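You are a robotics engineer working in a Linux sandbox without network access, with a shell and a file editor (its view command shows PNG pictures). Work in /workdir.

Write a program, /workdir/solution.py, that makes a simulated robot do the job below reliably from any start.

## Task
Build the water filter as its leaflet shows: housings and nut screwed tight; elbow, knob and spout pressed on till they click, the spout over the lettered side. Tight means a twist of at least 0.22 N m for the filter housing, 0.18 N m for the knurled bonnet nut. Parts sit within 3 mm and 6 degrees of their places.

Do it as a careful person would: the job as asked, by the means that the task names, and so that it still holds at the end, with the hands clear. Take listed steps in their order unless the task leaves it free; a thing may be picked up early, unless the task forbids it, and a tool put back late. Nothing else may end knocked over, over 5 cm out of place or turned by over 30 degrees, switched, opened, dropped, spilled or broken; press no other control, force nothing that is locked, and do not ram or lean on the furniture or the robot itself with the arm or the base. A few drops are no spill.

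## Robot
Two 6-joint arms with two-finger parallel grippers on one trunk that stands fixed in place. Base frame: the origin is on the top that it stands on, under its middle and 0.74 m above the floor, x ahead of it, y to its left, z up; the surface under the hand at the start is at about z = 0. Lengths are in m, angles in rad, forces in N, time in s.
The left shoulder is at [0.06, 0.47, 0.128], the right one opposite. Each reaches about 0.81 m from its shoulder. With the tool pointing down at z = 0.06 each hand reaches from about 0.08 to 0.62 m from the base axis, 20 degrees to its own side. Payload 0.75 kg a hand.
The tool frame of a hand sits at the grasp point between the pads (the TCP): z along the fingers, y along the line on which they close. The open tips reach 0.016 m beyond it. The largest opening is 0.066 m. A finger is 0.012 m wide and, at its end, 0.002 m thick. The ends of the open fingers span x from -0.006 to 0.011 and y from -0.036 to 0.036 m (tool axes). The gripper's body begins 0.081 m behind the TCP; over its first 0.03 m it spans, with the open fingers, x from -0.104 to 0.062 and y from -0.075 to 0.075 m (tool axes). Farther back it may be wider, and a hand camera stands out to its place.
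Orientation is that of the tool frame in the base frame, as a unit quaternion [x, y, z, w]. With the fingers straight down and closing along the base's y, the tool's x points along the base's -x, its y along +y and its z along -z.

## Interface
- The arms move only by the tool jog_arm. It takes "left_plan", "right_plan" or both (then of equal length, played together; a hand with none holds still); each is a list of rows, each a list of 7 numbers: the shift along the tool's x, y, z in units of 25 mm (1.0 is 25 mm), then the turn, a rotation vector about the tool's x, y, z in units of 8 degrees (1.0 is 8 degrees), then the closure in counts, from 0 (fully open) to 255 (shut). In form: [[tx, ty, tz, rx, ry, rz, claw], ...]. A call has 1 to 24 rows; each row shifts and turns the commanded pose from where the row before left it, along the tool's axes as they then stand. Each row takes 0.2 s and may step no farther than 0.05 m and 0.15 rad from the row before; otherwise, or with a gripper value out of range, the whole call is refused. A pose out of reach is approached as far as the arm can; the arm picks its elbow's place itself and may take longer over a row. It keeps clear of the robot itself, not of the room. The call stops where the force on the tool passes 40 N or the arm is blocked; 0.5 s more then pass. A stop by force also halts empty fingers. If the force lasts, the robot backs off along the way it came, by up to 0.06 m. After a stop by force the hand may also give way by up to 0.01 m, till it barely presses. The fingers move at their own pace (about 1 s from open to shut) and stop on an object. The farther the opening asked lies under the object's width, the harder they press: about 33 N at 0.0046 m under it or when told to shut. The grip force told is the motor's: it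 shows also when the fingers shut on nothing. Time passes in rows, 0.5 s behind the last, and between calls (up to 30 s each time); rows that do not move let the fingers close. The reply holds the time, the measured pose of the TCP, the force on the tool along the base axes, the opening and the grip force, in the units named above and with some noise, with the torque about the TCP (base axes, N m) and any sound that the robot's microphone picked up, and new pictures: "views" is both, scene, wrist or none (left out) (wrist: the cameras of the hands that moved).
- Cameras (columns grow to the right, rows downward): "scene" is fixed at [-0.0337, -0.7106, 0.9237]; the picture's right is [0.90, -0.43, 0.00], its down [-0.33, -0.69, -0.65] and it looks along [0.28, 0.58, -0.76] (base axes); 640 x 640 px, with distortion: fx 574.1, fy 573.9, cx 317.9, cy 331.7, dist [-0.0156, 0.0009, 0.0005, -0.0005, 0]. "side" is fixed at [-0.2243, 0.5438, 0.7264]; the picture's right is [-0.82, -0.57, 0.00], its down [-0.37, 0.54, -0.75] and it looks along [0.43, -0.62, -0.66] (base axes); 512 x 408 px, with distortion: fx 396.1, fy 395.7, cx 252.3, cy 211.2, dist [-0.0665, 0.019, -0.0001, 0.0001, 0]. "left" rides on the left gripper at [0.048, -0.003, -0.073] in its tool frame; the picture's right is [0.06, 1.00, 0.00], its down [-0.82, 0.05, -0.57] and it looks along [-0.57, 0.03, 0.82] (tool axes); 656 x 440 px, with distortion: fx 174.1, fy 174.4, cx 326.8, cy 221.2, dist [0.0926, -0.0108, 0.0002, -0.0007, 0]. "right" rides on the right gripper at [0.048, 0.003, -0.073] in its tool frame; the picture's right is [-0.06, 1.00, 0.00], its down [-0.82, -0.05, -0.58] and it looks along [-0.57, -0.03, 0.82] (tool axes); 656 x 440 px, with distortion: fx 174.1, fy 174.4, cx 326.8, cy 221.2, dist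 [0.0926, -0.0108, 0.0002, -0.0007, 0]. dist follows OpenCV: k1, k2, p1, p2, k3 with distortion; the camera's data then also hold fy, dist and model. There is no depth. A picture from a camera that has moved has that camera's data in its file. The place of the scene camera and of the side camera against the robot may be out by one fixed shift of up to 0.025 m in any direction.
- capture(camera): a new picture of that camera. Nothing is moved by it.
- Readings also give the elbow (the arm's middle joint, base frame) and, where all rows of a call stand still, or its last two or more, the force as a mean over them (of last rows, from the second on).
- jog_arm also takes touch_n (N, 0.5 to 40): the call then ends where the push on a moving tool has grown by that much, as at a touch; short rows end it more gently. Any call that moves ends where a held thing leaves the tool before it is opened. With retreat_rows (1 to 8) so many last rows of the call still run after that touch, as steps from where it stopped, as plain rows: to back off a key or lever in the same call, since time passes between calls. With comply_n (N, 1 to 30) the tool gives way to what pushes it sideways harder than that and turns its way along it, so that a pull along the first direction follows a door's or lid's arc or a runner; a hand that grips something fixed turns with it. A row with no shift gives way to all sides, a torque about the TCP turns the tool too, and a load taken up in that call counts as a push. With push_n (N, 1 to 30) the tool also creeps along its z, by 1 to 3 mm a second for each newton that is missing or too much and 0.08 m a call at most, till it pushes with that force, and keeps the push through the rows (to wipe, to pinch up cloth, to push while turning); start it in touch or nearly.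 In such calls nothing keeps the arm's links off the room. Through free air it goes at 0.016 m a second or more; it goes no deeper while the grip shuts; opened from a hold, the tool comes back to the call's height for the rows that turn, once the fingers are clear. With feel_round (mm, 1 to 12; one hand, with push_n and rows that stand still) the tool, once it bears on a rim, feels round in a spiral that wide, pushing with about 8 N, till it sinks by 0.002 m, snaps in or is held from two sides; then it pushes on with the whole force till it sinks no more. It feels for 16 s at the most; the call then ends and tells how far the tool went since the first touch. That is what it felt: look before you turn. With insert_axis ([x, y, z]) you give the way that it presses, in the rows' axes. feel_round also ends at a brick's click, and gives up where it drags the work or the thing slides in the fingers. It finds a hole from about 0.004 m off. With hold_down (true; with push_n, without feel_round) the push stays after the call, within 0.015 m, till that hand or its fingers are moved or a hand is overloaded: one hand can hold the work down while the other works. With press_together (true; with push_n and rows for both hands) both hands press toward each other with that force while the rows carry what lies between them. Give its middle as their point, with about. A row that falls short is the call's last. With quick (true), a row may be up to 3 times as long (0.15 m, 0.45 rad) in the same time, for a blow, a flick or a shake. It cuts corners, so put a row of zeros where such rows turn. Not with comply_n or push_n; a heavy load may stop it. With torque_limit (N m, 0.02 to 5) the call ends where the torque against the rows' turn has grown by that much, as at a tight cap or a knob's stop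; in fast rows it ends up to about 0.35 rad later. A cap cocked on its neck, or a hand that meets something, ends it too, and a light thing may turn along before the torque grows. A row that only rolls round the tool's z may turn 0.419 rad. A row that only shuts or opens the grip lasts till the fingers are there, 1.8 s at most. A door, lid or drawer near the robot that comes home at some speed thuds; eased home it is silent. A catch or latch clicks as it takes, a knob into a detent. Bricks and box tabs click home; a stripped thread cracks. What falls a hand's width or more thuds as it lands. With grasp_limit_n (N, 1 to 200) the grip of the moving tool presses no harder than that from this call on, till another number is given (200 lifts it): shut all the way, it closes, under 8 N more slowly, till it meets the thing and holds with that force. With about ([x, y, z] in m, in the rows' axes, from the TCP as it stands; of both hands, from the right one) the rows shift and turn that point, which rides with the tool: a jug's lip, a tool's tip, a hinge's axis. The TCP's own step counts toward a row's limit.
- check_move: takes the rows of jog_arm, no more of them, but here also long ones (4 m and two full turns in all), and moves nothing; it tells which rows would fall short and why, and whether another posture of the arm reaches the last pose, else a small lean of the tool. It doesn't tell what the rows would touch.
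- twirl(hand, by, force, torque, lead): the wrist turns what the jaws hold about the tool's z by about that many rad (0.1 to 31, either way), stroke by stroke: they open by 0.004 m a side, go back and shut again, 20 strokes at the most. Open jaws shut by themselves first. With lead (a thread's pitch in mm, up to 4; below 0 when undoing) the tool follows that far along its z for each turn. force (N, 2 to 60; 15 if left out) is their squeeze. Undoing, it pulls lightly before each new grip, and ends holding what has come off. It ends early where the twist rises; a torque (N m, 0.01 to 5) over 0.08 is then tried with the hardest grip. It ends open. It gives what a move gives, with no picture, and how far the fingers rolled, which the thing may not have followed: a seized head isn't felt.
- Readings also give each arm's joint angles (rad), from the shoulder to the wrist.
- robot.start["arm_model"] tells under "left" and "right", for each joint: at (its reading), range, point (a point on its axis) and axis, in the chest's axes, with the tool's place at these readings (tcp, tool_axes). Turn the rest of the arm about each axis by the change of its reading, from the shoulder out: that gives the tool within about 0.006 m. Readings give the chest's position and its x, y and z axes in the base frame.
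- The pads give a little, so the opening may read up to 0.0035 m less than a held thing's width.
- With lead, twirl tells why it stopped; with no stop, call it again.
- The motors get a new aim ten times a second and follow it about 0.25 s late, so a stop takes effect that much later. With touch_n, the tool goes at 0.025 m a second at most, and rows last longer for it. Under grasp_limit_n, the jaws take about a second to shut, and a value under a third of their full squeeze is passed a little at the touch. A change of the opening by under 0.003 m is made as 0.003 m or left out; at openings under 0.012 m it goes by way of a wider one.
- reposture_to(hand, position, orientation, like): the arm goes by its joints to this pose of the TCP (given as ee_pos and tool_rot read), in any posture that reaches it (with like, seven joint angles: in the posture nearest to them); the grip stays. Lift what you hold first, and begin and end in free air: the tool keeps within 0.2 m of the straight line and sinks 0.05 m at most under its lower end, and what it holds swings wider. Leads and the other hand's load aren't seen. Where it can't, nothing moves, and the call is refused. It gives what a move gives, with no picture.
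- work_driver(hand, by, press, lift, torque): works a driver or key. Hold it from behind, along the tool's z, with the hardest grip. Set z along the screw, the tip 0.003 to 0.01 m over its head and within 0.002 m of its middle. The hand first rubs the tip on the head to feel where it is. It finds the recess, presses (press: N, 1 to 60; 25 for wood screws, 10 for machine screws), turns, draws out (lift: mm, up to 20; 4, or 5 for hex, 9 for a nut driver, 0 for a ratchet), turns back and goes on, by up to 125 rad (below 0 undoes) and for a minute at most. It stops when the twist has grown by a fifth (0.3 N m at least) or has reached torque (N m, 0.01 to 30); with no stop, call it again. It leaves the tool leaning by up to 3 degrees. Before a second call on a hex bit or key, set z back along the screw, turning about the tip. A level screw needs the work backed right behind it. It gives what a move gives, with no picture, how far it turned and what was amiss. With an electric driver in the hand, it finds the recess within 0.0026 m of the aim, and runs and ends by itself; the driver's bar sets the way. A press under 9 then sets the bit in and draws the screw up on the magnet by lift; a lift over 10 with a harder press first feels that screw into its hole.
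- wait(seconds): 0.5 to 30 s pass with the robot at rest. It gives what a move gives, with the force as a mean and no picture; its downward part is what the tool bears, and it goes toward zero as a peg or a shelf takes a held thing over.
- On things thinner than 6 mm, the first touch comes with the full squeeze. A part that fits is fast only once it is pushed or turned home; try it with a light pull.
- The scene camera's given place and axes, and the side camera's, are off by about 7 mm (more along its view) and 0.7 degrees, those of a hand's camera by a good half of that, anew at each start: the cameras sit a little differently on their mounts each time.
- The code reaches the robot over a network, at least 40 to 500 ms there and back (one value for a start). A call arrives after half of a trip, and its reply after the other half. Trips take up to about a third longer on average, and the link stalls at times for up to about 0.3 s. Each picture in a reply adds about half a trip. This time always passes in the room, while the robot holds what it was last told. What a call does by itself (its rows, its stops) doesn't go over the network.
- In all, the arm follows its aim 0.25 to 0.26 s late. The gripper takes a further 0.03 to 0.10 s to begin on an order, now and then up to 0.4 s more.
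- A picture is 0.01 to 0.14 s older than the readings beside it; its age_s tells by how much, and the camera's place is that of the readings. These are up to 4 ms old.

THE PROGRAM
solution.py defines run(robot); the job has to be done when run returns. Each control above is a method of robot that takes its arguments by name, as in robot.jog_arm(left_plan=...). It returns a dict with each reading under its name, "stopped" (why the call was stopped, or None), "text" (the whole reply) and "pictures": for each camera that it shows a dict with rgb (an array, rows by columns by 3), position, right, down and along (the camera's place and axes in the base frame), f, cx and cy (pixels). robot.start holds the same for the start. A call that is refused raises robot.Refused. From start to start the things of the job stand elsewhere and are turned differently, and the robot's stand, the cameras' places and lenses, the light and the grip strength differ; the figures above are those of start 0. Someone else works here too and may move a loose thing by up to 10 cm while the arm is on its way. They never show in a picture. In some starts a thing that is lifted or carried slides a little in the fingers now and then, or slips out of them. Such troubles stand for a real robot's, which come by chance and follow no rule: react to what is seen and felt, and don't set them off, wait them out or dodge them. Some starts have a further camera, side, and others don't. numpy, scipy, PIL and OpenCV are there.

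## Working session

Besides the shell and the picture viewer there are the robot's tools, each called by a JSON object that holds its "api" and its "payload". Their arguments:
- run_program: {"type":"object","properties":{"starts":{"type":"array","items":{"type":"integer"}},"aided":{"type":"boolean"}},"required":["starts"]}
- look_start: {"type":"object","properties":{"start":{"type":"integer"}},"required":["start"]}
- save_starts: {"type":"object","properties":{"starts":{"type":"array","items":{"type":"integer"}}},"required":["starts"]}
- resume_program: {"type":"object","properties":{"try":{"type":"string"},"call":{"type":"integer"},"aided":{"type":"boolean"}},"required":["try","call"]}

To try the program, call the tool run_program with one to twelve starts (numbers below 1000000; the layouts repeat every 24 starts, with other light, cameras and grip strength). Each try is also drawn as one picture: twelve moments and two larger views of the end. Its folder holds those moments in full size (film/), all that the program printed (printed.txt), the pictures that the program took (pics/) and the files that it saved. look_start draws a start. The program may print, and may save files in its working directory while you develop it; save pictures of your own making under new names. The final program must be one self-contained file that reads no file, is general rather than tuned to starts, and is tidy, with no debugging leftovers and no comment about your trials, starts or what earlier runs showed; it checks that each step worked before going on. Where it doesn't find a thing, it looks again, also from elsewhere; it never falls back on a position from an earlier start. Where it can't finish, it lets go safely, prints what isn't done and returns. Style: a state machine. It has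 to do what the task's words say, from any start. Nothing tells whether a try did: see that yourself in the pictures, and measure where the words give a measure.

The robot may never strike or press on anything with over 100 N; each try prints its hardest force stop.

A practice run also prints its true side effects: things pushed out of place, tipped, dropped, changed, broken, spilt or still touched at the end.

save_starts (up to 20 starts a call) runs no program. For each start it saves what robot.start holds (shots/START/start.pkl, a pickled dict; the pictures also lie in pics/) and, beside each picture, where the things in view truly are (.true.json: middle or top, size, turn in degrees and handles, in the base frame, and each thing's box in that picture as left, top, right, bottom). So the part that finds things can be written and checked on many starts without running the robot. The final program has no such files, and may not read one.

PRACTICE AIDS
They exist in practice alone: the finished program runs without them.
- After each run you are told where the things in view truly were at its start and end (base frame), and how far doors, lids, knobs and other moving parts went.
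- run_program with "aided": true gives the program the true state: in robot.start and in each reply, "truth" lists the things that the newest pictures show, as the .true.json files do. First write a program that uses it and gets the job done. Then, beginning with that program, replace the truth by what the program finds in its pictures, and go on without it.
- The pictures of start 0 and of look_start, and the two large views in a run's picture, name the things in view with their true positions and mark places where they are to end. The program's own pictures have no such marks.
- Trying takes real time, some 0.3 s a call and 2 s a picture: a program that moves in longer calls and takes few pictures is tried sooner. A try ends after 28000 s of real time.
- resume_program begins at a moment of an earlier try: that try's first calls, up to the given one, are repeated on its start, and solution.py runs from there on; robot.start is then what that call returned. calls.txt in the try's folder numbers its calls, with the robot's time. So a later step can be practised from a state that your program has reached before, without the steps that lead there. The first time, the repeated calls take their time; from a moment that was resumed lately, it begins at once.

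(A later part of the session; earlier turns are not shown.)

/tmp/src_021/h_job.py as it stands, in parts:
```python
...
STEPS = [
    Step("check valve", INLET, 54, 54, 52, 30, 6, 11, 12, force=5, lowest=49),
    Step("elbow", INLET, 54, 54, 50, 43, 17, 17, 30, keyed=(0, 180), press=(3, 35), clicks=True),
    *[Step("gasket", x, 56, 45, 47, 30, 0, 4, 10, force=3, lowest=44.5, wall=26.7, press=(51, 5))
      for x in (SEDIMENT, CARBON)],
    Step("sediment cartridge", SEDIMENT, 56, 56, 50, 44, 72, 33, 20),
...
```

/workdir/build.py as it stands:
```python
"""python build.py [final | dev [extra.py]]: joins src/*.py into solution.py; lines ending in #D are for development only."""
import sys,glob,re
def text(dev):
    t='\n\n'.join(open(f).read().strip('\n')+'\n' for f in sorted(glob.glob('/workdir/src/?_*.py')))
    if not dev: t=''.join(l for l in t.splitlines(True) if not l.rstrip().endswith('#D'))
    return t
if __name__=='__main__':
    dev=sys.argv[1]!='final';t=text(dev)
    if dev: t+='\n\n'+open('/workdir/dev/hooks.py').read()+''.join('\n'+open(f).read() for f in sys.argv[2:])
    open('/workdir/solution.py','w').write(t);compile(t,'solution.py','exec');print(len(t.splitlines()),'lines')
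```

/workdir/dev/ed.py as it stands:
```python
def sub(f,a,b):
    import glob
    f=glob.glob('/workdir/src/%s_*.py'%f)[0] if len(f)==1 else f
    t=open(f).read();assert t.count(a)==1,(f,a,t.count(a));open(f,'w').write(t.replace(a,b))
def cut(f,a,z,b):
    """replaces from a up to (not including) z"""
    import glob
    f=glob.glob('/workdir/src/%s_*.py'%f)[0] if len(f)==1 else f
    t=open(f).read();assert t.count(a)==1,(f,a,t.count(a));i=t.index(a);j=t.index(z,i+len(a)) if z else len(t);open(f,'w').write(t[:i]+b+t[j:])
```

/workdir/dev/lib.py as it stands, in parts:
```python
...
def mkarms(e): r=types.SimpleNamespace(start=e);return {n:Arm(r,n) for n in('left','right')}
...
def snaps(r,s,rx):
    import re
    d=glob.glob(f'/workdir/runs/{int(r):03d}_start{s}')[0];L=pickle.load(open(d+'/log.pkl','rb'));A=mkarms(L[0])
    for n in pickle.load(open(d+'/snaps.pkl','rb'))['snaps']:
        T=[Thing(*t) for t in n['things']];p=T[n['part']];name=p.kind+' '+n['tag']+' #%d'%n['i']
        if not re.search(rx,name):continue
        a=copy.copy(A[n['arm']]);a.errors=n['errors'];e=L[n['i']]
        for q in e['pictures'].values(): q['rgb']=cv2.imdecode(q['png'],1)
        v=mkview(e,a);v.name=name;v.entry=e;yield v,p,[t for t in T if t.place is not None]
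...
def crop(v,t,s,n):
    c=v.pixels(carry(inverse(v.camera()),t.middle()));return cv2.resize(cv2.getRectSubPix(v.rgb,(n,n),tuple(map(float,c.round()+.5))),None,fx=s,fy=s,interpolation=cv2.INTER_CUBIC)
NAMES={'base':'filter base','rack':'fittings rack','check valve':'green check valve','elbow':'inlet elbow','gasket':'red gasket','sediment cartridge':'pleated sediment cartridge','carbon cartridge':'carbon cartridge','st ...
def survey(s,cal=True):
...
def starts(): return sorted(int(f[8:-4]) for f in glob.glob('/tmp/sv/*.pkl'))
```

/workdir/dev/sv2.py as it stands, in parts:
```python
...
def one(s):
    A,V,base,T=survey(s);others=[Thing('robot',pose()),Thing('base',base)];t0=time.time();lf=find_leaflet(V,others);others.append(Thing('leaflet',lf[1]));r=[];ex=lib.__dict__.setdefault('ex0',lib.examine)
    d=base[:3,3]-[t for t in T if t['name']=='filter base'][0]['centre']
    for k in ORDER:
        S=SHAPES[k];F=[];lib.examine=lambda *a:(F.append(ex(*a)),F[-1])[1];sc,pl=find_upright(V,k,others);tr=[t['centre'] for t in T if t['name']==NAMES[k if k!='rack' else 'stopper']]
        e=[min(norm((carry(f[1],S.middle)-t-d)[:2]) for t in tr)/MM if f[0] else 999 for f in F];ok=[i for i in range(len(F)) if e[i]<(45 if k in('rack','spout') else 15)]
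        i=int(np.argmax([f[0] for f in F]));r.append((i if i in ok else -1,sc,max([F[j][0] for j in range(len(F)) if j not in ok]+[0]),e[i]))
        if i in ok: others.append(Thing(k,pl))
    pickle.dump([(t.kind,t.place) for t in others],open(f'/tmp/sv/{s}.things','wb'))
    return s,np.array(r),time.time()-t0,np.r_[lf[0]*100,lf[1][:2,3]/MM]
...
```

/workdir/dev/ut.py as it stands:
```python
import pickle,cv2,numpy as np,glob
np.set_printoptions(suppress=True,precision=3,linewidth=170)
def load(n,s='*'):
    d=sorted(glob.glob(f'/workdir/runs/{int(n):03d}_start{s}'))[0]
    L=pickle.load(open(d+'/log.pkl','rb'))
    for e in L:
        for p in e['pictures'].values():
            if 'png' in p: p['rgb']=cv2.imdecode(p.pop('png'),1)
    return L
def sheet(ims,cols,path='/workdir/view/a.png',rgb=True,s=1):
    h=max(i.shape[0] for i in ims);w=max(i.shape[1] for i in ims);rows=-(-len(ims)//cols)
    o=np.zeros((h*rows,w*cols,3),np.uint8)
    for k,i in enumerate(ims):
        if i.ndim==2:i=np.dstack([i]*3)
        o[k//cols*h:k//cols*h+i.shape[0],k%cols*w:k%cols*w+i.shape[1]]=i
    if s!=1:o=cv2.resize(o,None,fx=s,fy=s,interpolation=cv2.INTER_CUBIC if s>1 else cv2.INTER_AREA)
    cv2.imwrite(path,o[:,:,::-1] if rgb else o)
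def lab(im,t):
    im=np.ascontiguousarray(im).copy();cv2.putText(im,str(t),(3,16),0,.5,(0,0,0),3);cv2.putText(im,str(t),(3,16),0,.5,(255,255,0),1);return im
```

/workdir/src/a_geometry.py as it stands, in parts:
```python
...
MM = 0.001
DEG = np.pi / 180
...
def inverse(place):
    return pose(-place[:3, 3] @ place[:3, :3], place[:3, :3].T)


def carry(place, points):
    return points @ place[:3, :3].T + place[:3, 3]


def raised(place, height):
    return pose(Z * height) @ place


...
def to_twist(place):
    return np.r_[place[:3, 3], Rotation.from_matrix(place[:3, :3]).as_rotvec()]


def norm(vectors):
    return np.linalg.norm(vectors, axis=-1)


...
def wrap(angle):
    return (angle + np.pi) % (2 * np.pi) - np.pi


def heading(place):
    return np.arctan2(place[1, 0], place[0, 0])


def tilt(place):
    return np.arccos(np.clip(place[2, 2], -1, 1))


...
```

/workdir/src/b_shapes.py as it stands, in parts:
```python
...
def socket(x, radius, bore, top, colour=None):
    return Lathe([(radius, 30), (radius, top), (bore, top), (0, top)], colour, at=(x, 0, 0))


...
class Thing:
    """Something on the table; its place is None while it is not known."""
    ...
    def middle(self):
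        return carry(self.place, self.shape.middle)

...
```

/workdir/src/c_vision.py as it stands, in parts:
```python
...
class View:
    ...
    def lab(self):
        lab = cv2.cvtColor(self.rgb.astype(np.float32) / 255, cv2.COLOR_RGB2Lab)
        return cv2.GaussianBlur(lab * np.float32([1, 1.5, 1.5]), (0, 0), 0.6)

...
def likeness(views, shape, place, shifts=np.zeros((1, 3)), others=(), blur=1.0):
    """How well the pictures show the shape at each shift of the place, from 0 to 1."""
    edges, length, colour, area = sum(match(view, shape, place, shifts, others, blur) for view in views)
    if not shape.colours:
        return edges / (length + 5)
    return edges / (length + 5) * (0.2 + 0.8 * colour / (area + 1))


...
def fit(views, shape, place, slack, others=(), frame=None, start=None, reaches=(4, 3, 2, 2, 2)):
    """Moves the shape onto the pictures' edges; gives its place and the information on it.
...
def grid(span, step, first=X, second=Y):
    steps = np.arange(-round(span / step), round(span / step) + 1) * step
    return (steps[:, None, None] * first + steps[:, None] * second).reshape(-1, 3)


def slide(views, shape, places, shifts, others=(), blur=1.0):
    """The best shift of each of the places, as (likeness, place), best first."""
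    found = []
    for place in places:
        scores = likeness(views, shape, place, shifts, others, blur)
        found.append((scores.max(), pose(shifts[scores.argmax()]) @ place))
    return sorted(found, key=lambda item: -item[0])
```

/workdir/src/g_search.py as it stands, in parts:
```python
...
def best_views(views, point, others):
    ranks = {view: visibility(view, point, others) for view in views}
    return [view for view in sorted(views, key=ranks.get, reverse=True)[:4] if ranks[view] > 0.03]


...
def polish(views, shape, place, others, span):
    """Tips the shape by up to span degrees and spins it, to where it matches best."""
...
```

```bash
cd /workdir/dev && export OMP_NUM_THREADS=1 OPENBLAS_NUM_THREADS=1 && python - <<'E'
from lib import *
print([(t['name'][-9:],t['centre']) for t in survey(17,False)[3]])
E
sed -i "s/NAMES\[k if k!='rack' else 'stopper'\]\]/NAMES[k if k!='rack' else 'stopper']] or [[9,9,9]]/" sv2.py; timeout 578 python sv2.py
```

```text
[('lter base', [0.185, -0.038, 0.028]), ('ed gasket', [0.001, 0.189, 0.014]), ('cartridge', [0.175, 0.208, 0.043]), ('e stopper', [0.227, -0.35, 0.024]), ('ed gasket', [0.045, 0.109, 0.014]), ('cartridge', [0.24, 0.266, 0.043]), ('e stopper', [0.227, -0.4, 0.024]), ('alve core', [0.039, -0.211, 0.023]), ('ut collar', [0.147, -0.256, 0.008]), ('let elbow', [0.227, -0.282, 0.029]), ('r housing', [0.327, 0.177, 0.065]), ('r housing', [0.458, 0.235, 0.065]), ('onnet nut', [0.335, -0.212, 0.007]), (' tap knob', [0.323, -0.343, 0.012]), ('eck spout', [0.205, -0.454, 0.072]), ('ings rack', [0.227, -0.365, 0.011])]
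time 34.31509589065205 leaflet [  41.897  350.125 -435.768] [  57.258  433.704 -392.967]
gasket   miss [] rank 0 0 0 | true 71 75 76 80 worst 4 | false 0 0 0 | err 4 5 5
gasket   miss [] rank 0 0 1 | true 43 75 76 78 worst 22 | false 0 0 0 | err 4 5 5
rack     miss [] rank 1 2 5 | true 47 56 57 67 worst 15 | false 0 0 0 | err 16 16 17
housing  miss [] rank 1 1 1 | true 60 62 62 66 worst 22 | false 0 0 9 | err 3 4 4
housing  miss [] rank 0 0 1 | true 55 55 58 65 worst 10 | false 6 10 11 | err 5 5 8
carbon c miss [] rank 0 1 1 | true 56 57 57 59 worst 23 | false 42 48 48 | err 4 4 6
sediment miss [] rank 0 1 2 | true 48 49 51 58 worst 10 | false 8 8 11 | err 3 3 5
knob     miss [] rank 2 2 3 | true 53 54 55 59 worst 4 | false 6 7 7 | err 4 4 5
check va miss [17] rank 0 0 0 | true 26 31 39 48 worst 22 | false 0 0 54 | err 3 3 4
valve co miss [] rank 4 4 4 | true 39 39 39 43 worst 5 | false 8 9 10 | err 4 5 5
stopper  miss [] rank 1 2 2 | true 45 45 46 48 worst 10 | false 21 21 23 | err 5 5 5
stopper  miss [15] rank 0 1 1 | true 43 43 44 46 worst 10 | false 21 21 23 | err 4 6 7
elbow    miss [15] rank 3 4 4 | true 29 34 34 40 worst 10 | false 19 19 20 | err 3 4 5
spout    miss [15] rank 0 0 1 | true 40 42 43 54 worst 4 | false 0 34 34 | err 37 39 40
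bonnet n miss [] rank 2 2 2 | true 49 49 55 63 worst 9 | false 28 28 31 | err 3 3 4
collar   miss [] rank 0 0 2 | true 36 42 45 55 worst 11 | false 7 9 9 | err 3 3 4
```

```bash
cd /workdir/dev && export OMP_NUM_THREADS=1 OPENBLAS_NUM_THREADS=1 && cat > sv5.py <<'E'
from lib import *
import lib,multiprocessing as mp
def one(s):
    A,V,base,T=survey(s);Th=[Thing(*t) for t in pickle.load(open(f'/tmp/sv/{s}.things','rb'))];K={t.kind:t for t in Th};r='%d '%s
    tb=[t for t in T if t['name']=='filter base'][0];d=base[:3,3]-tb['centre']
    a,b=K['carbon cartridge'],K['sediment cartridge'];O=[t for t in Th if t not in(a,b)];l=lambda x,y:likeness(best_views(V,y.place[:3,3],O),x.shape,y.place,others=O)[0]
    r+='swap %.2f '%(l(a,a)+l(b,b)-l(a,b)-l(b,a))
    for k in('spout','elbow'):
        if k not in K:continue
        t=K[k];O=[o for o in Th if o is not t];tr=[x for x in T if x['name']==NAMES[k]][0];vs=best_views(V,t.place[:3,3]+Z*.04,O);t0=time.time()
        P=[t.place]
        if k=='spout': P.append(fit(vs,t.shape,polish(vs,t.shape,t.place,O,30),(3,3,1,4,4,6),O)[0])
        for p in P: r+='| %.2f y%d t%d/%d e%d '%(likeness(vs,t.shape,p,others=O)[0],wrap(heading(p)-tr['yaw']*DEG)/DEG,tilt(p)/DEG,tr['tilt'],norm((carry(p,t.shape.middle)-tr['centre']-d)[:2])/MM)
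    return r
for r in mp.Pool(2).imap(one,starts()):print(r)
E
time python sv5.py
```

```text
1 swap 0.33 | 0.41 y25 t0/26 e37 | 0.51 y86 t27/26 e31 | 0.40 y-2 t0/0 e3 
2 swap 0.32 | 0.66 y9 t0/0 e6 | 0.69 y38 t2/0 e17 | 0.47 y-1 t0/0 e1 
3 swap 0.35 | 0.56 y6 t0/0 e5 | 0.56 y15 t0/0 e7 | 0.38 y2 t0/0 e2 
4 swap 0.35 | 0.36 y-88 t0/5 e27 | 0.49 y0 t6/5 e4 | 0.42 y0 t0/0 e0 
5 swap 0.16 | 0.57 y0 t0/0 e0 | 0.57 y0 t0/0 e0 | 0.42 y0 t0/0 e0 
6 swap 0.27 | 0.58 y-1 t0/0 e1 | 0.59 y1 t0/0 e0 | 0.39 y0 t0/0 e0 
7 swap 0.36 | 0.65 y0 t0/0 e2 | 0.64 y1 t0/0 e2 | 0.38 y0 t0/0 e1 
8 swap 0.31 | 0.43 y2 t0/6 e6 | 0.51 y5 t5/6 e4 | 0.41 y0 t0/0 e1 
9 swap 0.34 | 0.50 y-6 t0/4 e7 | 0.55 y-7 t4/4 e5 | 0.35 y0 t0/0 e3 
10 swap 0.28 | 0.37 y65 t0/7 e27 | 0.50 y5 t6/7 e3 | 0.30 y1 t0/0 e1 
11 swap 0.40 | 0.55 y25 t0/0 e8 | 0.56 y1 t1/0 e0 | 0.38 y0 t0/0 e1 
12 swap 0.30 | 0.47 y91 t0/6 e36 | 0.57 y4 t7/6 e9 | 0.42 y0 t0/0 e4 
13 swap 0.36 | 0.62 y17 t0/0 e8 | 0.62 y36 t3/0 e13 | 0.38 y0 t0/0 e3 
14 swap 0.22 | 0.54 y13 t0/0 e5 | 0.55 y3 t0/0 e2 | 0.43 y0 t0/0 e0 
15 swap 0.30 
16 swap 0.16 | 0.51 y63 t0/0 e20 | 0.54 y3 t0/0 e3 | 0.37 y0 t0/0 e2 
17 swap 0.25 | 0.58 y1 t0/0 e1 | 0.59 y0 t0/0 e2 | 0.36 y0 t0/0 e0 
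18 swap 0.14 | 0.63 y93 t0/0 e35 | 0.64 y14 t3/0 e10 | 0.42 y2 t0/0 e5 
19 swap 0.28 | 0.51 y32 t0/7 e13 | 0.57 y10 t8/7 e8 | 0.35 y0 t0/0 e1 
20 swap 0.35 | 0.55 y102 t0/8 e39 | 0.59 y102 t6/8 e38 | 0.41 y0 t0/0 e1 
22 swap 0.32 | 0.63 y-1 t0/0 e2 | 0.62 y-2 t0/0 e2 | 0.37 y0 t0/0 e0 
23 swap 0.30 | 0.61 y135 t0/0 e40 | 0.61 y5 t2/0 e4 | 0.42 y0 t0/0 e1 
real	0m50.076s
user	1m37.119s
sys	0m0.362s
```

```bash
cd /workdir/dev && export OMP_NUM_THREADS=1 OPENBLAS_NUM_THREADS=1 && python - <<'E'
from ed import *
sub('b','(radius, top), (bore, top), (0, top)], colour','(radius, top), (bore, top)], colour')
sub('/workdir/dev/lib.py',"A=mkarms(L[0])\n    for n in","A=mkarms(L[0])\n    if int(r)<22:\n        for a,b in zip(A.values(),survey(int(s))[0]):a.balance=b.balance\n    for n in")
sub('/workdir/dev/lib.py',"a.errors=n['errors'];e=","a.errors=n['errors'];a.balance=n.get('balance',a.balance);e=")
E
cat > lk.py <<'E'
from lib import *
import collections
R=collections.defaultdict(lambda:collections.defaultdict(list));ims=[]
for s in(6,11,12,13,16):
    for v,p,T in snaps(21,s,'hover|after'):
        O=[t for t in T if t is not p];tag=v.name.split()[-2];R[p.kind][tag].append(likeness([v],p.shape,p.place,others=O)[0])
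        if tag=='after':
            b=[t for t in T if t.kind=='base'][0];R[p.kind]['base'].append(likeness([v],b.shape,b.place,others=[t for t in T if t is not b])[0])
            q=fit([v],p.shape,p.place,(2,2,.3,.3,.3,3),O)[0];R[p.kind]['fit'].append(likeness([v],p.shape,q,others=O)[0])
            if p.kind in('check valve','elbow') or s==6 :ims.append(lab(crop(v,p,2,75),p.kind[:7]))
for k,d in R.items(): print(k[:9].ljust(9),' | '.join(t+' '+' '.join('%d'%(x*100) for x in sorted(r)[:5]) for t,r in d.items()))
sheet(ims,12)
E
python lk.py
```

```text
check val hover 0 0 0 0 50 | after 0 0 2 5 8 | base 45 47 48 53 54 | fit -3 0 0 1 4
elbow     hover 43 47 47 47 48 | after 34 37 39 40 40 | base 35 41 42 49 51 | fit 39 39 40 40 41
gasket    hover 76 77 78 78 78 | after 55 55 56 56 57 | base 45 46 47 51 52 | fit 53 58 58 59 61
sediment  hover 58 59 62 62 65 | after 0 47 49 54 58 | base 0 48 51 59 62 | fit 0 51 52 57 58
carbon ca hover 56 57 59 60 61 | after 45 52 52 61 62 | base 47 50 52 58 66 | fit 53 53 60 60 63
stopper   hover 42 42 43 44 45 | after 25 27 33 34 35 | base 65 65 65 66 66 | fit 39 39 39 40 41
housing   hover 38 40 43 43 44 | after 29 35 40 42 54 | base 50 51 56 62 64 | fit 30 46 46 48 55
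valve cor hover 43 45 45 47 48 | after 22 24 25 26 | base 61 63 65 68 | fit 21 25 26 27
bonnet nu hover 49 53 57 66 | after 29 34 41 41 | base 59 63 63 63 | fit 29 34 43 46
knob      hover 0 55 56 57 61 | after 50 52 59 60 | base 67 71 73 74 | fit 50 56 59 60
collar    hover 0 0 55 58 59 | after 35 37 38 40 41 | base 62 65 66 66 70 | fit 34 36 41 41 45
spout     hover 54 62 64 65 66 | after 43 53 60 62 64 | base 60 68 76 77 77 | fit 45 56 62 64 66
```

View /workdir/view/a.png

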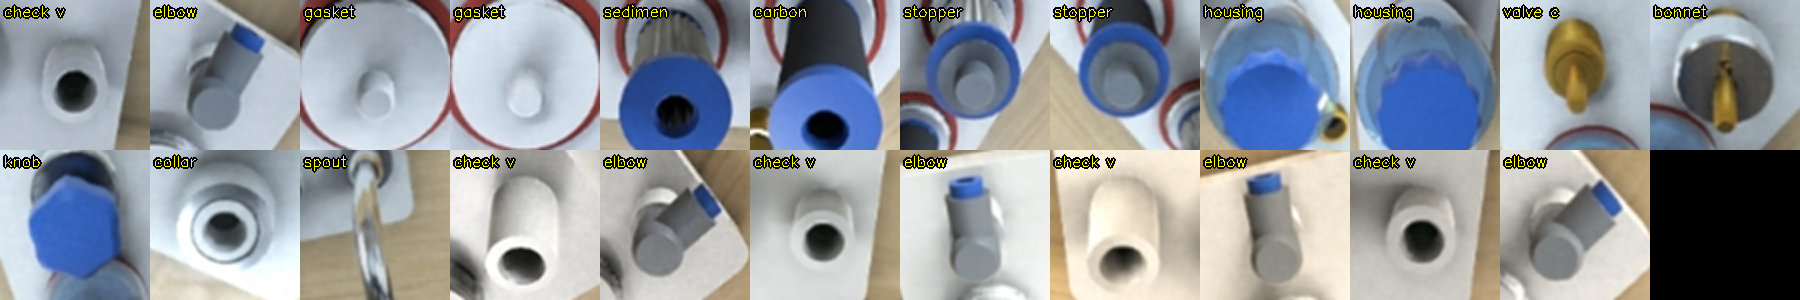

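```bash
cd /workdir/dev && export OMP_NUM_THREADS=1 OPENBLAS_NUM_THREADS=1 && cat > yw.py <<'E'
from lib import *
for s in sys.argv[2:]:
    r=s
    for v,p,T in snaps(int(sys.argv[1]),s,'elbow|spout'):
        tr={t['name']:t for t in v.entry['truth']};b=[t for t in T if t.kind=='base'][0];by=tr['filter base']['yaw'] if 'filter base' in tr else heading(b.place)/DEG;tag=v.name.split()[-2]
        if tag=='hover':r+='\n  '+p.kind
        if NAMES[p.kind] not in tr or tag in('hover','over','free','pressed'):continue
        t=tr[NAMES[p.kind]];q=fit([v],p.shape,p.place,(2,2,1,1,1,10),[o for o in T if o is not p and o.kind!='leaflet'])[0]
        r+=' | %s true %d(t%d) mine %.0f fit %.0f'%(tag,wrap((t['yaw']-by)*DEG)/DEG,t['tilt'],wrap(heading(p.place)-heading(b.place))/DEG,wrap(heading(q)-heading(b.place))/DEG)
    print(r)
E
python yw.py 21 6 11 12 13 16
```

```text
6
  elbow | at true -2(t0) mine -4 fit -4 | shut true -2(t0) mine -4 fit -3 | near true 0(t1) mine 0 fit 0 | in true 0(t1) mine -1 fit -1 | after true 0(t0) mine 0 fit -1
  spout | at true 0(t0) mine -1 fit -1 | shut true -2(t0) mine -1 fit -2 | near true 0(t2) mine -0 fit -1 | in true 0(t0) mine 0 fit 1 | after true 0(t0) mine 0 fit -2
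11
  elbow | at true 18(t0) mine 18 fit 18 | shut true 17(t0) mine 18 fit 17 | near true 0(t2) mine -0 fit -0 | in true 0(t1) mine -0 fit -1 | after true 0(t0) mine 0 fit -0
  spout | at true 18(t0) mine 16 fit 15 | shut true 18(t0) mine 16 fit 15 | near true 2(t2) mine 0 fit 1 | in true 2(t0) mine 1 fit 3 | after true 2(t0) mine 0 fit 3
12
  elbow | at true -11(t0) mine -12 fit -12 | shut true -11(t0) mine -12 fit -12 | near true 0(t2) mine 0 fit 0 | in true 0(t0) mine 0 fit -1 | after true 0(t0) mine 0 fit -1
  spout | at true -11(t6) mine -18 fit -18 | shut true -13(t1) mine -18 fit -17 | near true 4(t2) mine -0 fit -0 | in true 4(t0) mine -0 fit -0 | after true 4(t0) mine 0 fit 2
13
  elbow | at true -15(t0) mine -17 fit -17 | shut true -17(t0) mine -17 fit -17 | near true 0(t1) mine 0 fit 1 | in true 0(t1) mine -0 fit -1 | after true 0(t0) mine 0 fit -1
  spout | at true -15(t0) mine -16 fit -16 | shut true -15(t0) mine -16 fit -15 | near true 0(t3) mine 0 fit 1 | in true 0(t0) mine -0 fit 0 | after true 0(t0) mine 0 fit -3
16
  elbow | at true 18(t0) mine 19 fit 19 | shut true 18(t0) mine 19 fit 18 | near true 0(t2) mine 0 fit -1 | in true 0(t2) mine -0 fit -1 | after true -4(t0) mine 0 fit -3
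  spout | at true 18(t0) mine 18 fit 18 | shut true 18(t0) mine 18 fit 17 | near true 0(t3) mine 0 fit 1 | in true 0(t0) mine 0 fit 1 | after true 0(t0) mine 0 fit -1
```

```bash
cd /workdir/dev && export OMP_NUM_THREADS=1 OPENBLAS_NUM_THREADS=1 && cat > lk.py <<'E'
from lib import *
import collections
R=collections.defaultdict(list)
for s in(6,11,12,13,16):
    for v,p,T in snaps(21,s,'after|free'):
        O=[t for t in T if t is not p and t.kind!='leaflet'];tag=v.name.split()[-2];st=[x for x in STEPS if x.kind==p.kind][0];b=[t for t in T if t.kind=='base'][0]
        loc=inverse(b.place)@p.place;loc[2,3]=st.seat*MM;seat=b.place@loc
        _,q=slide([v],p.shape,[raised(seat,h*MM) for h in np.arange(0,st.entry-st.seat+3,1.5)],grid(MM,MM),O)[0]
        q=fit([v],p.shape,seat,(.7,.7,10,1,1,10),O,start=q)[0];tw=to_twist(inverse(seat)@q)
        t=[t for t in v.entry['truth'] if t['name']==NAMES[p.kind]]
        if not t:continue
        t=min(t,key=lambda t:norm(t['centre']-p.middle()));tz=(t['centre'][2]-p.shape.middle[2])/MM-st.seat
        R[p.kind+' '+tag].append((likeness([v],p.shape,q,others=O)[0]*100,tw[2]/MM,tw[2]/MM-tz,norm(tw[:2])/MM,norm(tw[3:5])/DEG))
for k,d in R.items(): d=np.array(d);print(k[-14:].ljust(14),' | '.join('%s %.1f..%.1f'%x for x in zip('score z zerr xy tilt'.split(),d.min(0),d.max(0))))
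E
python lk.py
```

```text
eck valve free score 5.3..21.4 | z 7.8..14.1 | zerr 7.8..14.1 | xy 0.1..0.2 | tilt 0.0..0.2
ck valve after score 4.2..20.0 | z 1.8..14.6 | zerr 1.8..14.6 | xy 0.2..0.5 | tilt 0.1..0.3
elbow free     score 42.3..46.8 | z 1.1..1.3 | zerr -0.4..-0.2 | xy 0.1..0.4 | tilt 0.7..1.1
elbow after    score 39.1..40.9 | z -0.2..0.9 | zerr -0.7..0.4 | xy 0.2..0.3 | tilt 0.1..0.7
gasket free    score 65.2..78.9 | z 7.9..11.1 | zerr -2.2..0.8 | xy 0.2..0.8 | tilt 0.6..2.5
gasket after   score 53.3..67.4 | z -0.5..0.3 | zerr -1.0..-0.2 | xy 0.1..0.8 | tilt 0.1..1.9
cartridge free score 51.1..58.4 | z -0.4..0.1 | zerr -0.9..-0.4 | xy 0.2..0.5 | tilt 0.1..0.5
artridge after score 49.8..58.2 | z -0.4..0.1 | zerr -0.9..-0.4 | xy 0.2..0.6 | tilt 0.1..0.4
cartridge free score 54.9..60.6 | z 0.0..0.7 | zerr -0.5..0.2 | xy 0.1..0.5 | tilt 0.1..0.8
artridge after score 53.1..62.9 | z 0.2..0.7 | zerr -0.3..0.2 | xy 0.1..0.5 | tilt 0.2..1.0
stopper free   score 35.9..42.0 | z 0.6..10.2 | zerr -2.3..9.2 | xy 0.2..1.0 | tilt 0.1..1.3
stopper after  score 39.3..45.7 | z 2.5..10.4 | zerr 2.5..10.4 | xy 0.1..0.9 | tilt 0.2..1.4
housing free   score 53.3..61.2 | z 4.3..6.1 | zerr -1.7..0.1 | xy 0.4..1.3 | tilt 0.4..1.0
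housing after  score 36.6..62.8 | z -1.3..2.5 | zerr -1.3..2.5 | xy 0.3..0.6 | tilt 0.6..1.8
alve core free score 16.8..25.1 | z -2.0..6.1 | zerr -2.0..6.1 | xy 0.1..0.4 | tilt 0.2..0.3
lve core after score 22.5..28.9 | z -2.5..0.3 | zerr -2.5..0.3 | xy 0.0..0.3 | tilt 0.1..0.3
onnet nut free score 33.0..45.2 | z 3.8..4.8 | zerr -1.2..-0.2 | xy 0.1..0.4 | tilt 1.1..2.2
nnet nut after score 29.2..46.2 | z -1.3..-0.1 | zerr -1.3..-0.1 | xy 0.1..0.3 | tilt 1.4..2.8
knob free      score 47.5..54.4 | z 2.3..7.4 | zerr 0.8..5.9 | xy 0.3..0.8 | tilt 0.2..0.7
knob after     score 49.7..58.2 | z 0.9..4.4 | zerr 0.4..3.9 | xy 0.4..0.8 | tilt 0.3..1.3
collar free    score 35.9..45.4 | z -0.5..1.7 | zerr -0.5..1.7 | xy 0.3..0.7 | tilt 0.3..1.7
collar after   score 35.2..45.7 | z -0.3..2.0 | zerr -0.3..2.0 | xy 0.2..0.7 | tilt 0.3..1.6
spout free     score 48.7..66.4 | z -4.0..-1.1 | zerr -4.5..-1.7 | xy 0.5..1.0 | tilt 0.3..1.8
spout after    score 51.7..65.8 | z -2.8..-1.1 | zerr -3.4..-1.7 | xy 0.5..1.0 | tilt 0.5..2.0
```

```bash
cd /workdir && wc -l src/*.py dev/hooks.py build.py && cat src/a_geometry.py src/b_shapes.py
```

```text
   93 src/a_geometry.py
  271 src/b_shapes.py
  222 src/c_vision.py
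  187 src/d_arm.py
  107 src/e_calibration.py
   85 src/f_room.py
  118 src/g_search.py
  452 src/h_job.py
   77 dev/hooks.py
   10 build.py
 1622 total
"""Builds the water filter of the leaflet with two arms and their hand cameras.

The arms' readings are first calibrated against the filter base. Each part is then
found by matching its model to the pictures, picked, measured in the fingers, set
in, fastened and looked at again. The class Job at the end is the state machine.
Poses are 4 x 4 matrices in the base frame; lengths are metres unless marked MM.
"""
import copy
from dataclasses import dataclass, replace
from functools import lru_cache

import cv2
import numpy as np
from scipy.optimize import least_squares
from scipy.spatial import ConvexHull
from scipy.spatial.transform import Rotation

# ---------------------------------------------------------------- geometry

MM = 0.001
DEG = np.pi / 180
X, Y, Z = np.eye(3)


def turn(vector):
    """The rotation matrix of a rotation vector."""
    return cv2.Rodrigues(np.asarray(vector, float))[0]


def pose(at=(0, 0, 0), axes=np.eye(3)):
    result = np.eye(4)
    result[:3, :3], result[:3, 3] = axes, at
    return result


def spun(angle):
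    return pose(axes=turn(Z * angle))


def inverse(place):
    return pose(-place[:3, 3] @ place[:3, :3], place[:3, :3].T)


def carry(place, points):
    return points @ place[:3, :3].T + place[:3, 3]


def raised(place, height):
    return pose(Z * height) @ place


def from_twist(twist):
    return pose(twist[:3], turn(twist[3:]))


def to_twist(place):
    return np.r_[place[:3, 3], Rotation.from_matrix(place[:3, :3]).as_rotvec()]


def norm(vectors):
    return np.linalg.norm(vectors, axis=-1)


def unit(vectors):
    return vectors / (norm(vectors)[..., None] + 1e-12)


def wrap(angle):
    return (angle + np.pi) % (2 * np.pi) - np.pi


def heading(place):
    return np.arctan2(place[1, 0], place[0, 0])


def tilt(place):
    return np.arccos(np.clip(place[2, 2], -1, 1))


def swing(start, end):
    """The shortest rotation that takes one direction into another."""
    across = np.cross(start, end) + Y * 1e-9
    return turn(unit(across * 1e6) * np.arctan2(norm(across), start @ end))


def about(point, axes):
    """The motion that turns things about a point."""
    return pose(point, axes) @ pose(-point)


def pointing(yaw, lean=0.0):
    """Tool axes with the fingers down; a lean below 0 lowers the camera's side."""
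    return turn(Z * yaw) @ turn(Y * (np.pi + lean))
# ------------------------------------------------------------------ shapes
# A solid gives its outline (points, tangents as long as the points lie apart,
# outward normals), tells what it hides from an eye and how far points are from it.


class Lathe:
    """A body of revolution, by its (radius, height) corners in MM from the bottom up."""

    def __init__(self, corners, colour=None, at=(0, 0, 0), axes=np.eye(3), rims=True):
        self.corners = np.array(corners, float) * MM
        self.colour, self.place = colour, pose(np.array(at) * MM, axes)
        self.sides = np.diff(self.corners, axis=0)
        self.faces = unit(self.sides[:, ::-1] * [1, -1])
        between = unit(np.vstack([self.faces[:1], self.faces]) + np.vstack([self.faces, self.faces[-1:]]))
        between[0] += (0, 1)
        self.rims = [self.circle(corner, normal) for corner, normal in zip(self.corners, between)
                     if rims and corner[0] > 0]
        self.hull = np.vstack([self.circle(corner, X)[0] for corner in self.corners])
        self.skin = np.hstack([self.circle(corner + side / 2, face)[:, ::2]
                               for corner, side, face in zip(self.corners, self.sides, self.faces)])

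    @staticmethod
    def circle(corner, normal):
        count = 2 * int(np.clip(corner[0] / MM, 6, 20))
        angles = np.arange(count) * 2 * np.pi / count
        out = np.c_[np.cos(angles), np.sin(angles), 0 * angles]
        return np.array([out * corner[0] + Z * corner[1], np.cross(Z, out) * corner[0] * angles[1],
                         out * normal[0] + Z * normal[1]])

    def outline(self, eye):
        lines = [np.zeros((3, 0, 3))] + self.rims
        for corner, side, face in zip(self.corners, self.sides, self.faces):
            grazing = (corner @ face - eye[2] * face[1]) / (face[0] * norm(eye[:2]) + 1e-12)
            if face[0] < 0.9 or abs(grazing) > 0.95:
                continue
            count = int(np.clip(norm(side) / (4 * MM), 1, 12))
            along = corner + (np.arange(count)[:, None] + 0.5) / count * side
            flat = np.array(np.broadcast_arrays(along, side / count, face))
            for sign in (-1, 1):
                angle = np.arctan2(eye[1], eye[0]) + sign * np.arccos(grazing)
                lines.append(flat @ [[np.cos(angle), np.sin(angle), 0], Z])
        return np.hstack(lines)

    def hides(self, points, eye):
        (x, y, z), (dx, dy, dz) = points.T, (eye - points).T
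        hidden = np.zeros(len(points), bool)
        with np.errstate(all="ignore"):
            for (r0, z0), (r1, z1) in zip(self.corners, self.corners[1:]):
                if z0 == z1:
                    t = (z0 - z) / dz
                    r = np.hypot(x + t * dx, y + t * dy)
                    hidden |= (t > 0) & (t < 1) & ((r - r0) * (r - r1) < 0)
                    continue
                slope = (r1 - r0) / (z1 - z0)
                r, dr = r0 + slope * (z - z0), slope * dz
                a, b = dx * dx + dy * dy - dr * dr, x * dx + y * dy - r * dr
                root = np.sqrt(b * b - a * (x * x + y * y - r * r))
                for t in ((-b - root) / a, (-b + root) / a):
                    hidden |= (t > 0) & (t < 1) & ((z + t * dz - z0) * (z + t * dz - z1) < 0)
        return hidden

    def distance(self, points):
        (radius, top), bottom = self.corners.max(0), self.corners[:, 1].min()
        return outside(np.c_[norm(points[:, :2]) - radius,
                             np.maximum(points[:, 2] - top, bottom - points[:, 2])])


class Slab:
    """A plate with rounded corners: length, width, corner radius, bottom and top in MM."""

    def __init__(self, length, width, corner, bottom, top, colour=None, at=(0, 0, 0), axes=np.eye(3)):
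        self.half = np.array([length, width, top - bottom]) * MM / 2
        self.colour = colour
        self.place = pose(np.array(at) * MM, axes) @ pose(Z * (top + bottom) * MM / 2)
        rim, corner = [], corner * MM
        for side in range(4):
            out, along, _ = turn(Z * side * np.pi / 2).T
            depth, span = self.half[side % 2], self.half[1 - side % 2] - corner
            steps, step = np.linspace(-span, span, int(span / (3.5 * MM)) + 2, retstep=True)
            rim += [(out * depth + along * s, along * step, out + Z) for s in steps]
            for angle in np.array([22.5, 45, 67.5]) * DEG:
                normal = turn(Z * angle) @ out
                rim.append((out * (depth - corner) + along * span + normal * corner,
                            np.cross(Z, normal) * corner * 0.4, normal + Z))
        self.rims = np.tile(np.array(rim).transpose(1, 0, 2), (1, 2, 1))
        self.rims[0, :, 2] = np.repeat([self.half[2], -self.half[2]], len(rim))
        self.hull = self.rims[0]
        spots = [(u, v, 1) for u in np.linspace(-0.9, 0.9, 12) for v in (-0.75, 0.75)]
        self.skin = np.array(np.broadcast_arrays(spots * self.half, X, Z))

    def outline(self, eye):
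        return self.rims

    def hides(self, points, eye):
        with np.errstate(all="ignore"):
            a, b = (-self.half - points) / (eye - points), (self.half - points) / (eye - points)
        return np.maximum(np.minimum(a, b).max(1), 0) < np.minimum(np.maximum(a, b).min(1), 1)

    def distance(self, points):
        return outside(abs(points) - self.half)


class Wires:
    """Edges that hide nothing, by points on them and the tangents there."""

    def __init__(self, points, tangents):
        self.colour, self.place, self.hull = None, pose(), points
        self.skin = np.array(np.broadcast_arrays(points, tangents, Z))

    def outline(self, eye):
        return self.skin

    def hides(self, points, eye):
        return np.zeros(len(points), bool)


def outside(excess):
    """The signed distance from a box, given how far points lie beyond its sides."""
    return norm(np.maximum(excess, 0)) + np.minimum(excess.max(1), 0)


def wire(start, end):
    count = int(norm(end - start) / 3.5)
    return Wires(np.linspace(start, end, count + 2)[1:-1] * MM, (end - start) / count * MM)


def rod(radius, bottom, top, colour=None, **placing):
    return Lathe([(0, bottom), (radius, bottom), (radius, top), (0, top)], colour, **placing)


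def face(radius, bore, height, colour=None):
    return Lathe([(radius, height), (bore, height)], colour)


class Shape:
    """Solids joined into one thing. Its z is its axis, its origin the middle of its foot."""

    def __init__(self, *solids, peg=0):
        self.solids = solids
        self.peg = peg * MM    # how deep it stands in a hole of the rack
        self.hull = np.vstack([carry(s.place, np.vstack([s.hull, s.skin[0]])) for s in solids])
        self.middle = (self.hull.min(0) + self.hull.max(0)) / 2
        self.radius = norm(self.hull - self.middle).max()
        self.round = all(isinstance(s, Lathe) for s in solids) and norm(self.middle[:2]) < MM
        self.colours = {s.colour for s in solids if s.colour}

    def falls(self):
        """The places, other than upright, in which it can rest on a flat top, its middle over the origin."""
        planes = ConvexHull(self.hull - self.middle).equations
        feet = -planes[:, :3] * planes[:, 3:]
        ups, places = [Z], []
        for plane in planes[(feet @ planes[:, :3].T + planes[:, 3]).max(1) < 1e-6]:
            up = np.array([-norm(plane[:2]), 0, -plane[2]]) if self.round else -plane[:3]
            if all(norm(up - other) > 0.3 for other in ups):
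                ups.append(up)
                places.append(pose(-Z * plane[3], swing(up, Z)) @ pose(-self.middle))
        return places

    def hides(self, points, eye):
        hidden = np.zeros(len(points), bool)
        for solid in self.solids:
            back = inverse(solid.place)
            hidden |= solid.hides(carry(back, points), carry(back, eye))
        return hidden

    def distance(self, points):
        return np.min([s.distance(carry(inverse(s.place), points)) for s in self.solids], axis=0)

    def gather(self, solids, lines, eye):
        """Joins lines of the solids; gives points, tangents and which of them the eye sees."""
        points = np.vstack([carry(s.place, line[0]) for s, line in zip(solids, lines)])
        tangents, normals = np.hstack([line[1:] @ s.place[:3, :3].T for s, line in zip(solids, lines)])
        return points, tangents, ~self.hides(points + normals * 0.3 * MM, eye)

    def outline(self, eye):
        lines = [s.outline(carry(inverse(s.place), eye)) for s in self.solids]
        points, tangents, seen = self.gather(self.solids, lines, eye)
        return points[seen], tangents[seen]

    def patches(self, eye):
        """Points of known colour that the eye sees, with their colours' names."""
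        points, _, seen = self.gather(self.solids, [s.skin for s in self.solids], eye)
        colours = np.concatenate([[s.colour or ""] * s.skin.shape[1] for s in self.solids])
        seen &= colours != ""
        return points[seen], colours[seen]


def socket(x, radius, bore, top, colour=None):
    return Lathe([(radius, 30), (radius, top), (bore, top)], colour, at=(x, 0, 0))


def boss(x):
    return Lathe([(23, 30), (23, 44), (5.1, 44), (5.1, 56), (0, 56)], at=(x, 0, 0))


def cartridge(colour):
    cap = [(6.8, 0), (17, 0), (17, 6), (6.8, 6)]
    return Shape(Lathe(cap, "blue"), Lathe([(16.5, 6), (16.5, 30), (16.5, 55), (16.5, 79)], colour, rims=False),
                 Lathe(cap, "blue", at=(0, 0, 79)))


def gooseneck():
    """The spout's tube: up from the sleeve, then over toward -y and down again."""
    angles = np.linspace(0, np.pi, 7)
    bends = np.vstack([(0, 0, 34.4), np.c_[0 * angles, 25 * np.cos(angles) - 25, 97 + 25 * np.sin(angles)],
                       (0, -50, 86)])
    for start, step in zip(bends, np.diff(bends, axis=0)):
        yield Lathe([(5, 0), (5, norm(step))], at=start, rims=False,
                    axes=turn(X * np.arctan2(-step[1], step[2])))


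INLET, SEDIMENT, CARBON, TAP, OUTLET = -134, -76, 9, 74, 130    # MM along the base
FINGER_EDGES = np.array([[(7.6, 34.66, 17.0), (15.9, 52.78, -24.3)], [(5.6, 32.82, 16.8), (-5.2, 33.13, 13.0)],
                         [(-2.15, 33.08, 14.5), (-22.4, 38.75, -40.65)]])
OPEN_FINGERS = Shape(*[wire(*ends * [1, side, 1]) for ends in FINGER_EDGES for side in (-1, 1)])
SHAPES = {
    "robot": Shape(rod(55, 0, 120), rod(45, 120, 200, at=(-10, 0, 0)), rod(45, 200, 800, at=(-10, 0, 0)),
                   *[rod(radius, 0, top, at=(60, y, 0)) for y in (-470, 470) for radius, top in ((108, 15), (70, 160))]),
    "leaflet": Shape(Slab(300, 425, 2, -3, 0, "pale", at=(63, 0, 136), axes=turn(Y * -65 * DEG))),
    "base": Shape(Slab(310, 90, 10.5, 3, 30, "pale"), boss(SEDIMENT), boss(CARBON), socket(INLET, 11, 6.55, 54),
                  socket(TAP, 11.5, 7.9, 52, "brass"), socket(OUTLET, 10.5, 6.7, 46)),
    "rack": Shape(Slab(230, 84, 4, 0, 22, "brown")),
    "check valve": Shape(Lathe([(0, 0), (5.6, 0), (5.6, 8.5), (3.4, 12), (0, 12)], "green")),
    "elbow": Shape(rod(5.8, 0, 11, "grey"), Lathe([(0, 11), (8.6, 11), (8.6, 33.5), (7.2, 35), (0, 35)], "grey"),
                   rod(7, 0, 21, "grey", at=(0, 0, 26), axes=turn(Y * -90 * DEG)),
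                   rod(5.2, 21, 24, "blue", at=(0, 0, 26), axes=turn(Y * -90 * DEG)), peg=11),
    "gasket": Shape(Lathe([(24.5, 0), (29, 0), (29, 5), (24.5, 5), (24.5, 0)], "red")),
    "sediment cartridge": cartridge("pale"),
    "carbon cartridge": cartridge("black"),
    "stopper": Shape(rod(5.5, 0, 9, "grey"), rod(12.6, 9, 11.1, "grey", rims=False), face(12.6, 0, 11.1),
                     Lathe([(6.2, 11.1), (6.1, 22), (0, 22)], "grey"), peg=9),
    "housing": Shape(Lathe([(27.5, 0), (28.9, 112.2), (0, 116)], "glass", rims=False), Lathe([(0, 0), (27.5, 0)]),
                     Lathe([(18.7, 115.2), (17.2, 130), (0, 130)], "blue")),
    "valve core": Shape(rod(7.5, 0, 23.1, "brass", rims=False), face(7.5, 3.1, 23.1, "brass"),
                        rod(3.1, 23.1, 46, "brass", rims=False)),
    "bonnet nut": Shape(Lathe([(12.5, 0), (16.5, 0), (16.5, 13), (3.9, 13), (0, 13)]),
                        Lathe([(12, 13), (4, 13)], "steel", rims=False)),
    "knob": Shape(Lathe([(3.4, 0), (9, 0), (9, 11.8), (14, 11.8), (14, 20), (12, 23), (0, 23)], "blue")),
    "collar": Shape(Lathe([(12.5, 0), (18, 0), (15, 16), (11.3, 16), (12.5, 0)]),
                    Lathe([(15, 16), (11.3, 16)], "steel", rims=False)),
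    "spout": Shape(rod(5.8, 0, 15), rod(16, 15, 16.6), rod(9.4, 16.6, 34.4), *gooseneck(), peg=14),
}


class Thing:
    """Something on the table; its place is None while it is not known."""

    def __init__(self, kind, place=None):
        self.kind, self.shape, self.place = kind, SHAPES[kind], place

    def middle(self):
        return carry(self.place, self.shape.middle)

    def distance(self, points):
        return self.shape.distance(carry(inverse(self.place), points))

    def hides(self, points, eye):
        hidden = np.zeros(len(points), bool)
        near = norm(np.cross(unit(points - eye), self.middle() - eye)) < self.shape.radius
        if near.any():
            back = inverse(self.place)
            hidden[near] = self.shape.hides(carry(back, points[near]), carry(back, eye))
        return hidden


def finger_corners(gap, side):
    """Corners round one finger and its slide, in the tool's axes."""
    corners = [(x, gap / 2 / MM + y, z) for xs, ys, z in
               (((-5, 7), (0, 2), 16), ((-27, 23), (6, 35), -56), ((-18, 21), (8, 38), -81))
               for x in xs for y in ys]
    return np.array(corners) * [1, side, 1] * MM
```

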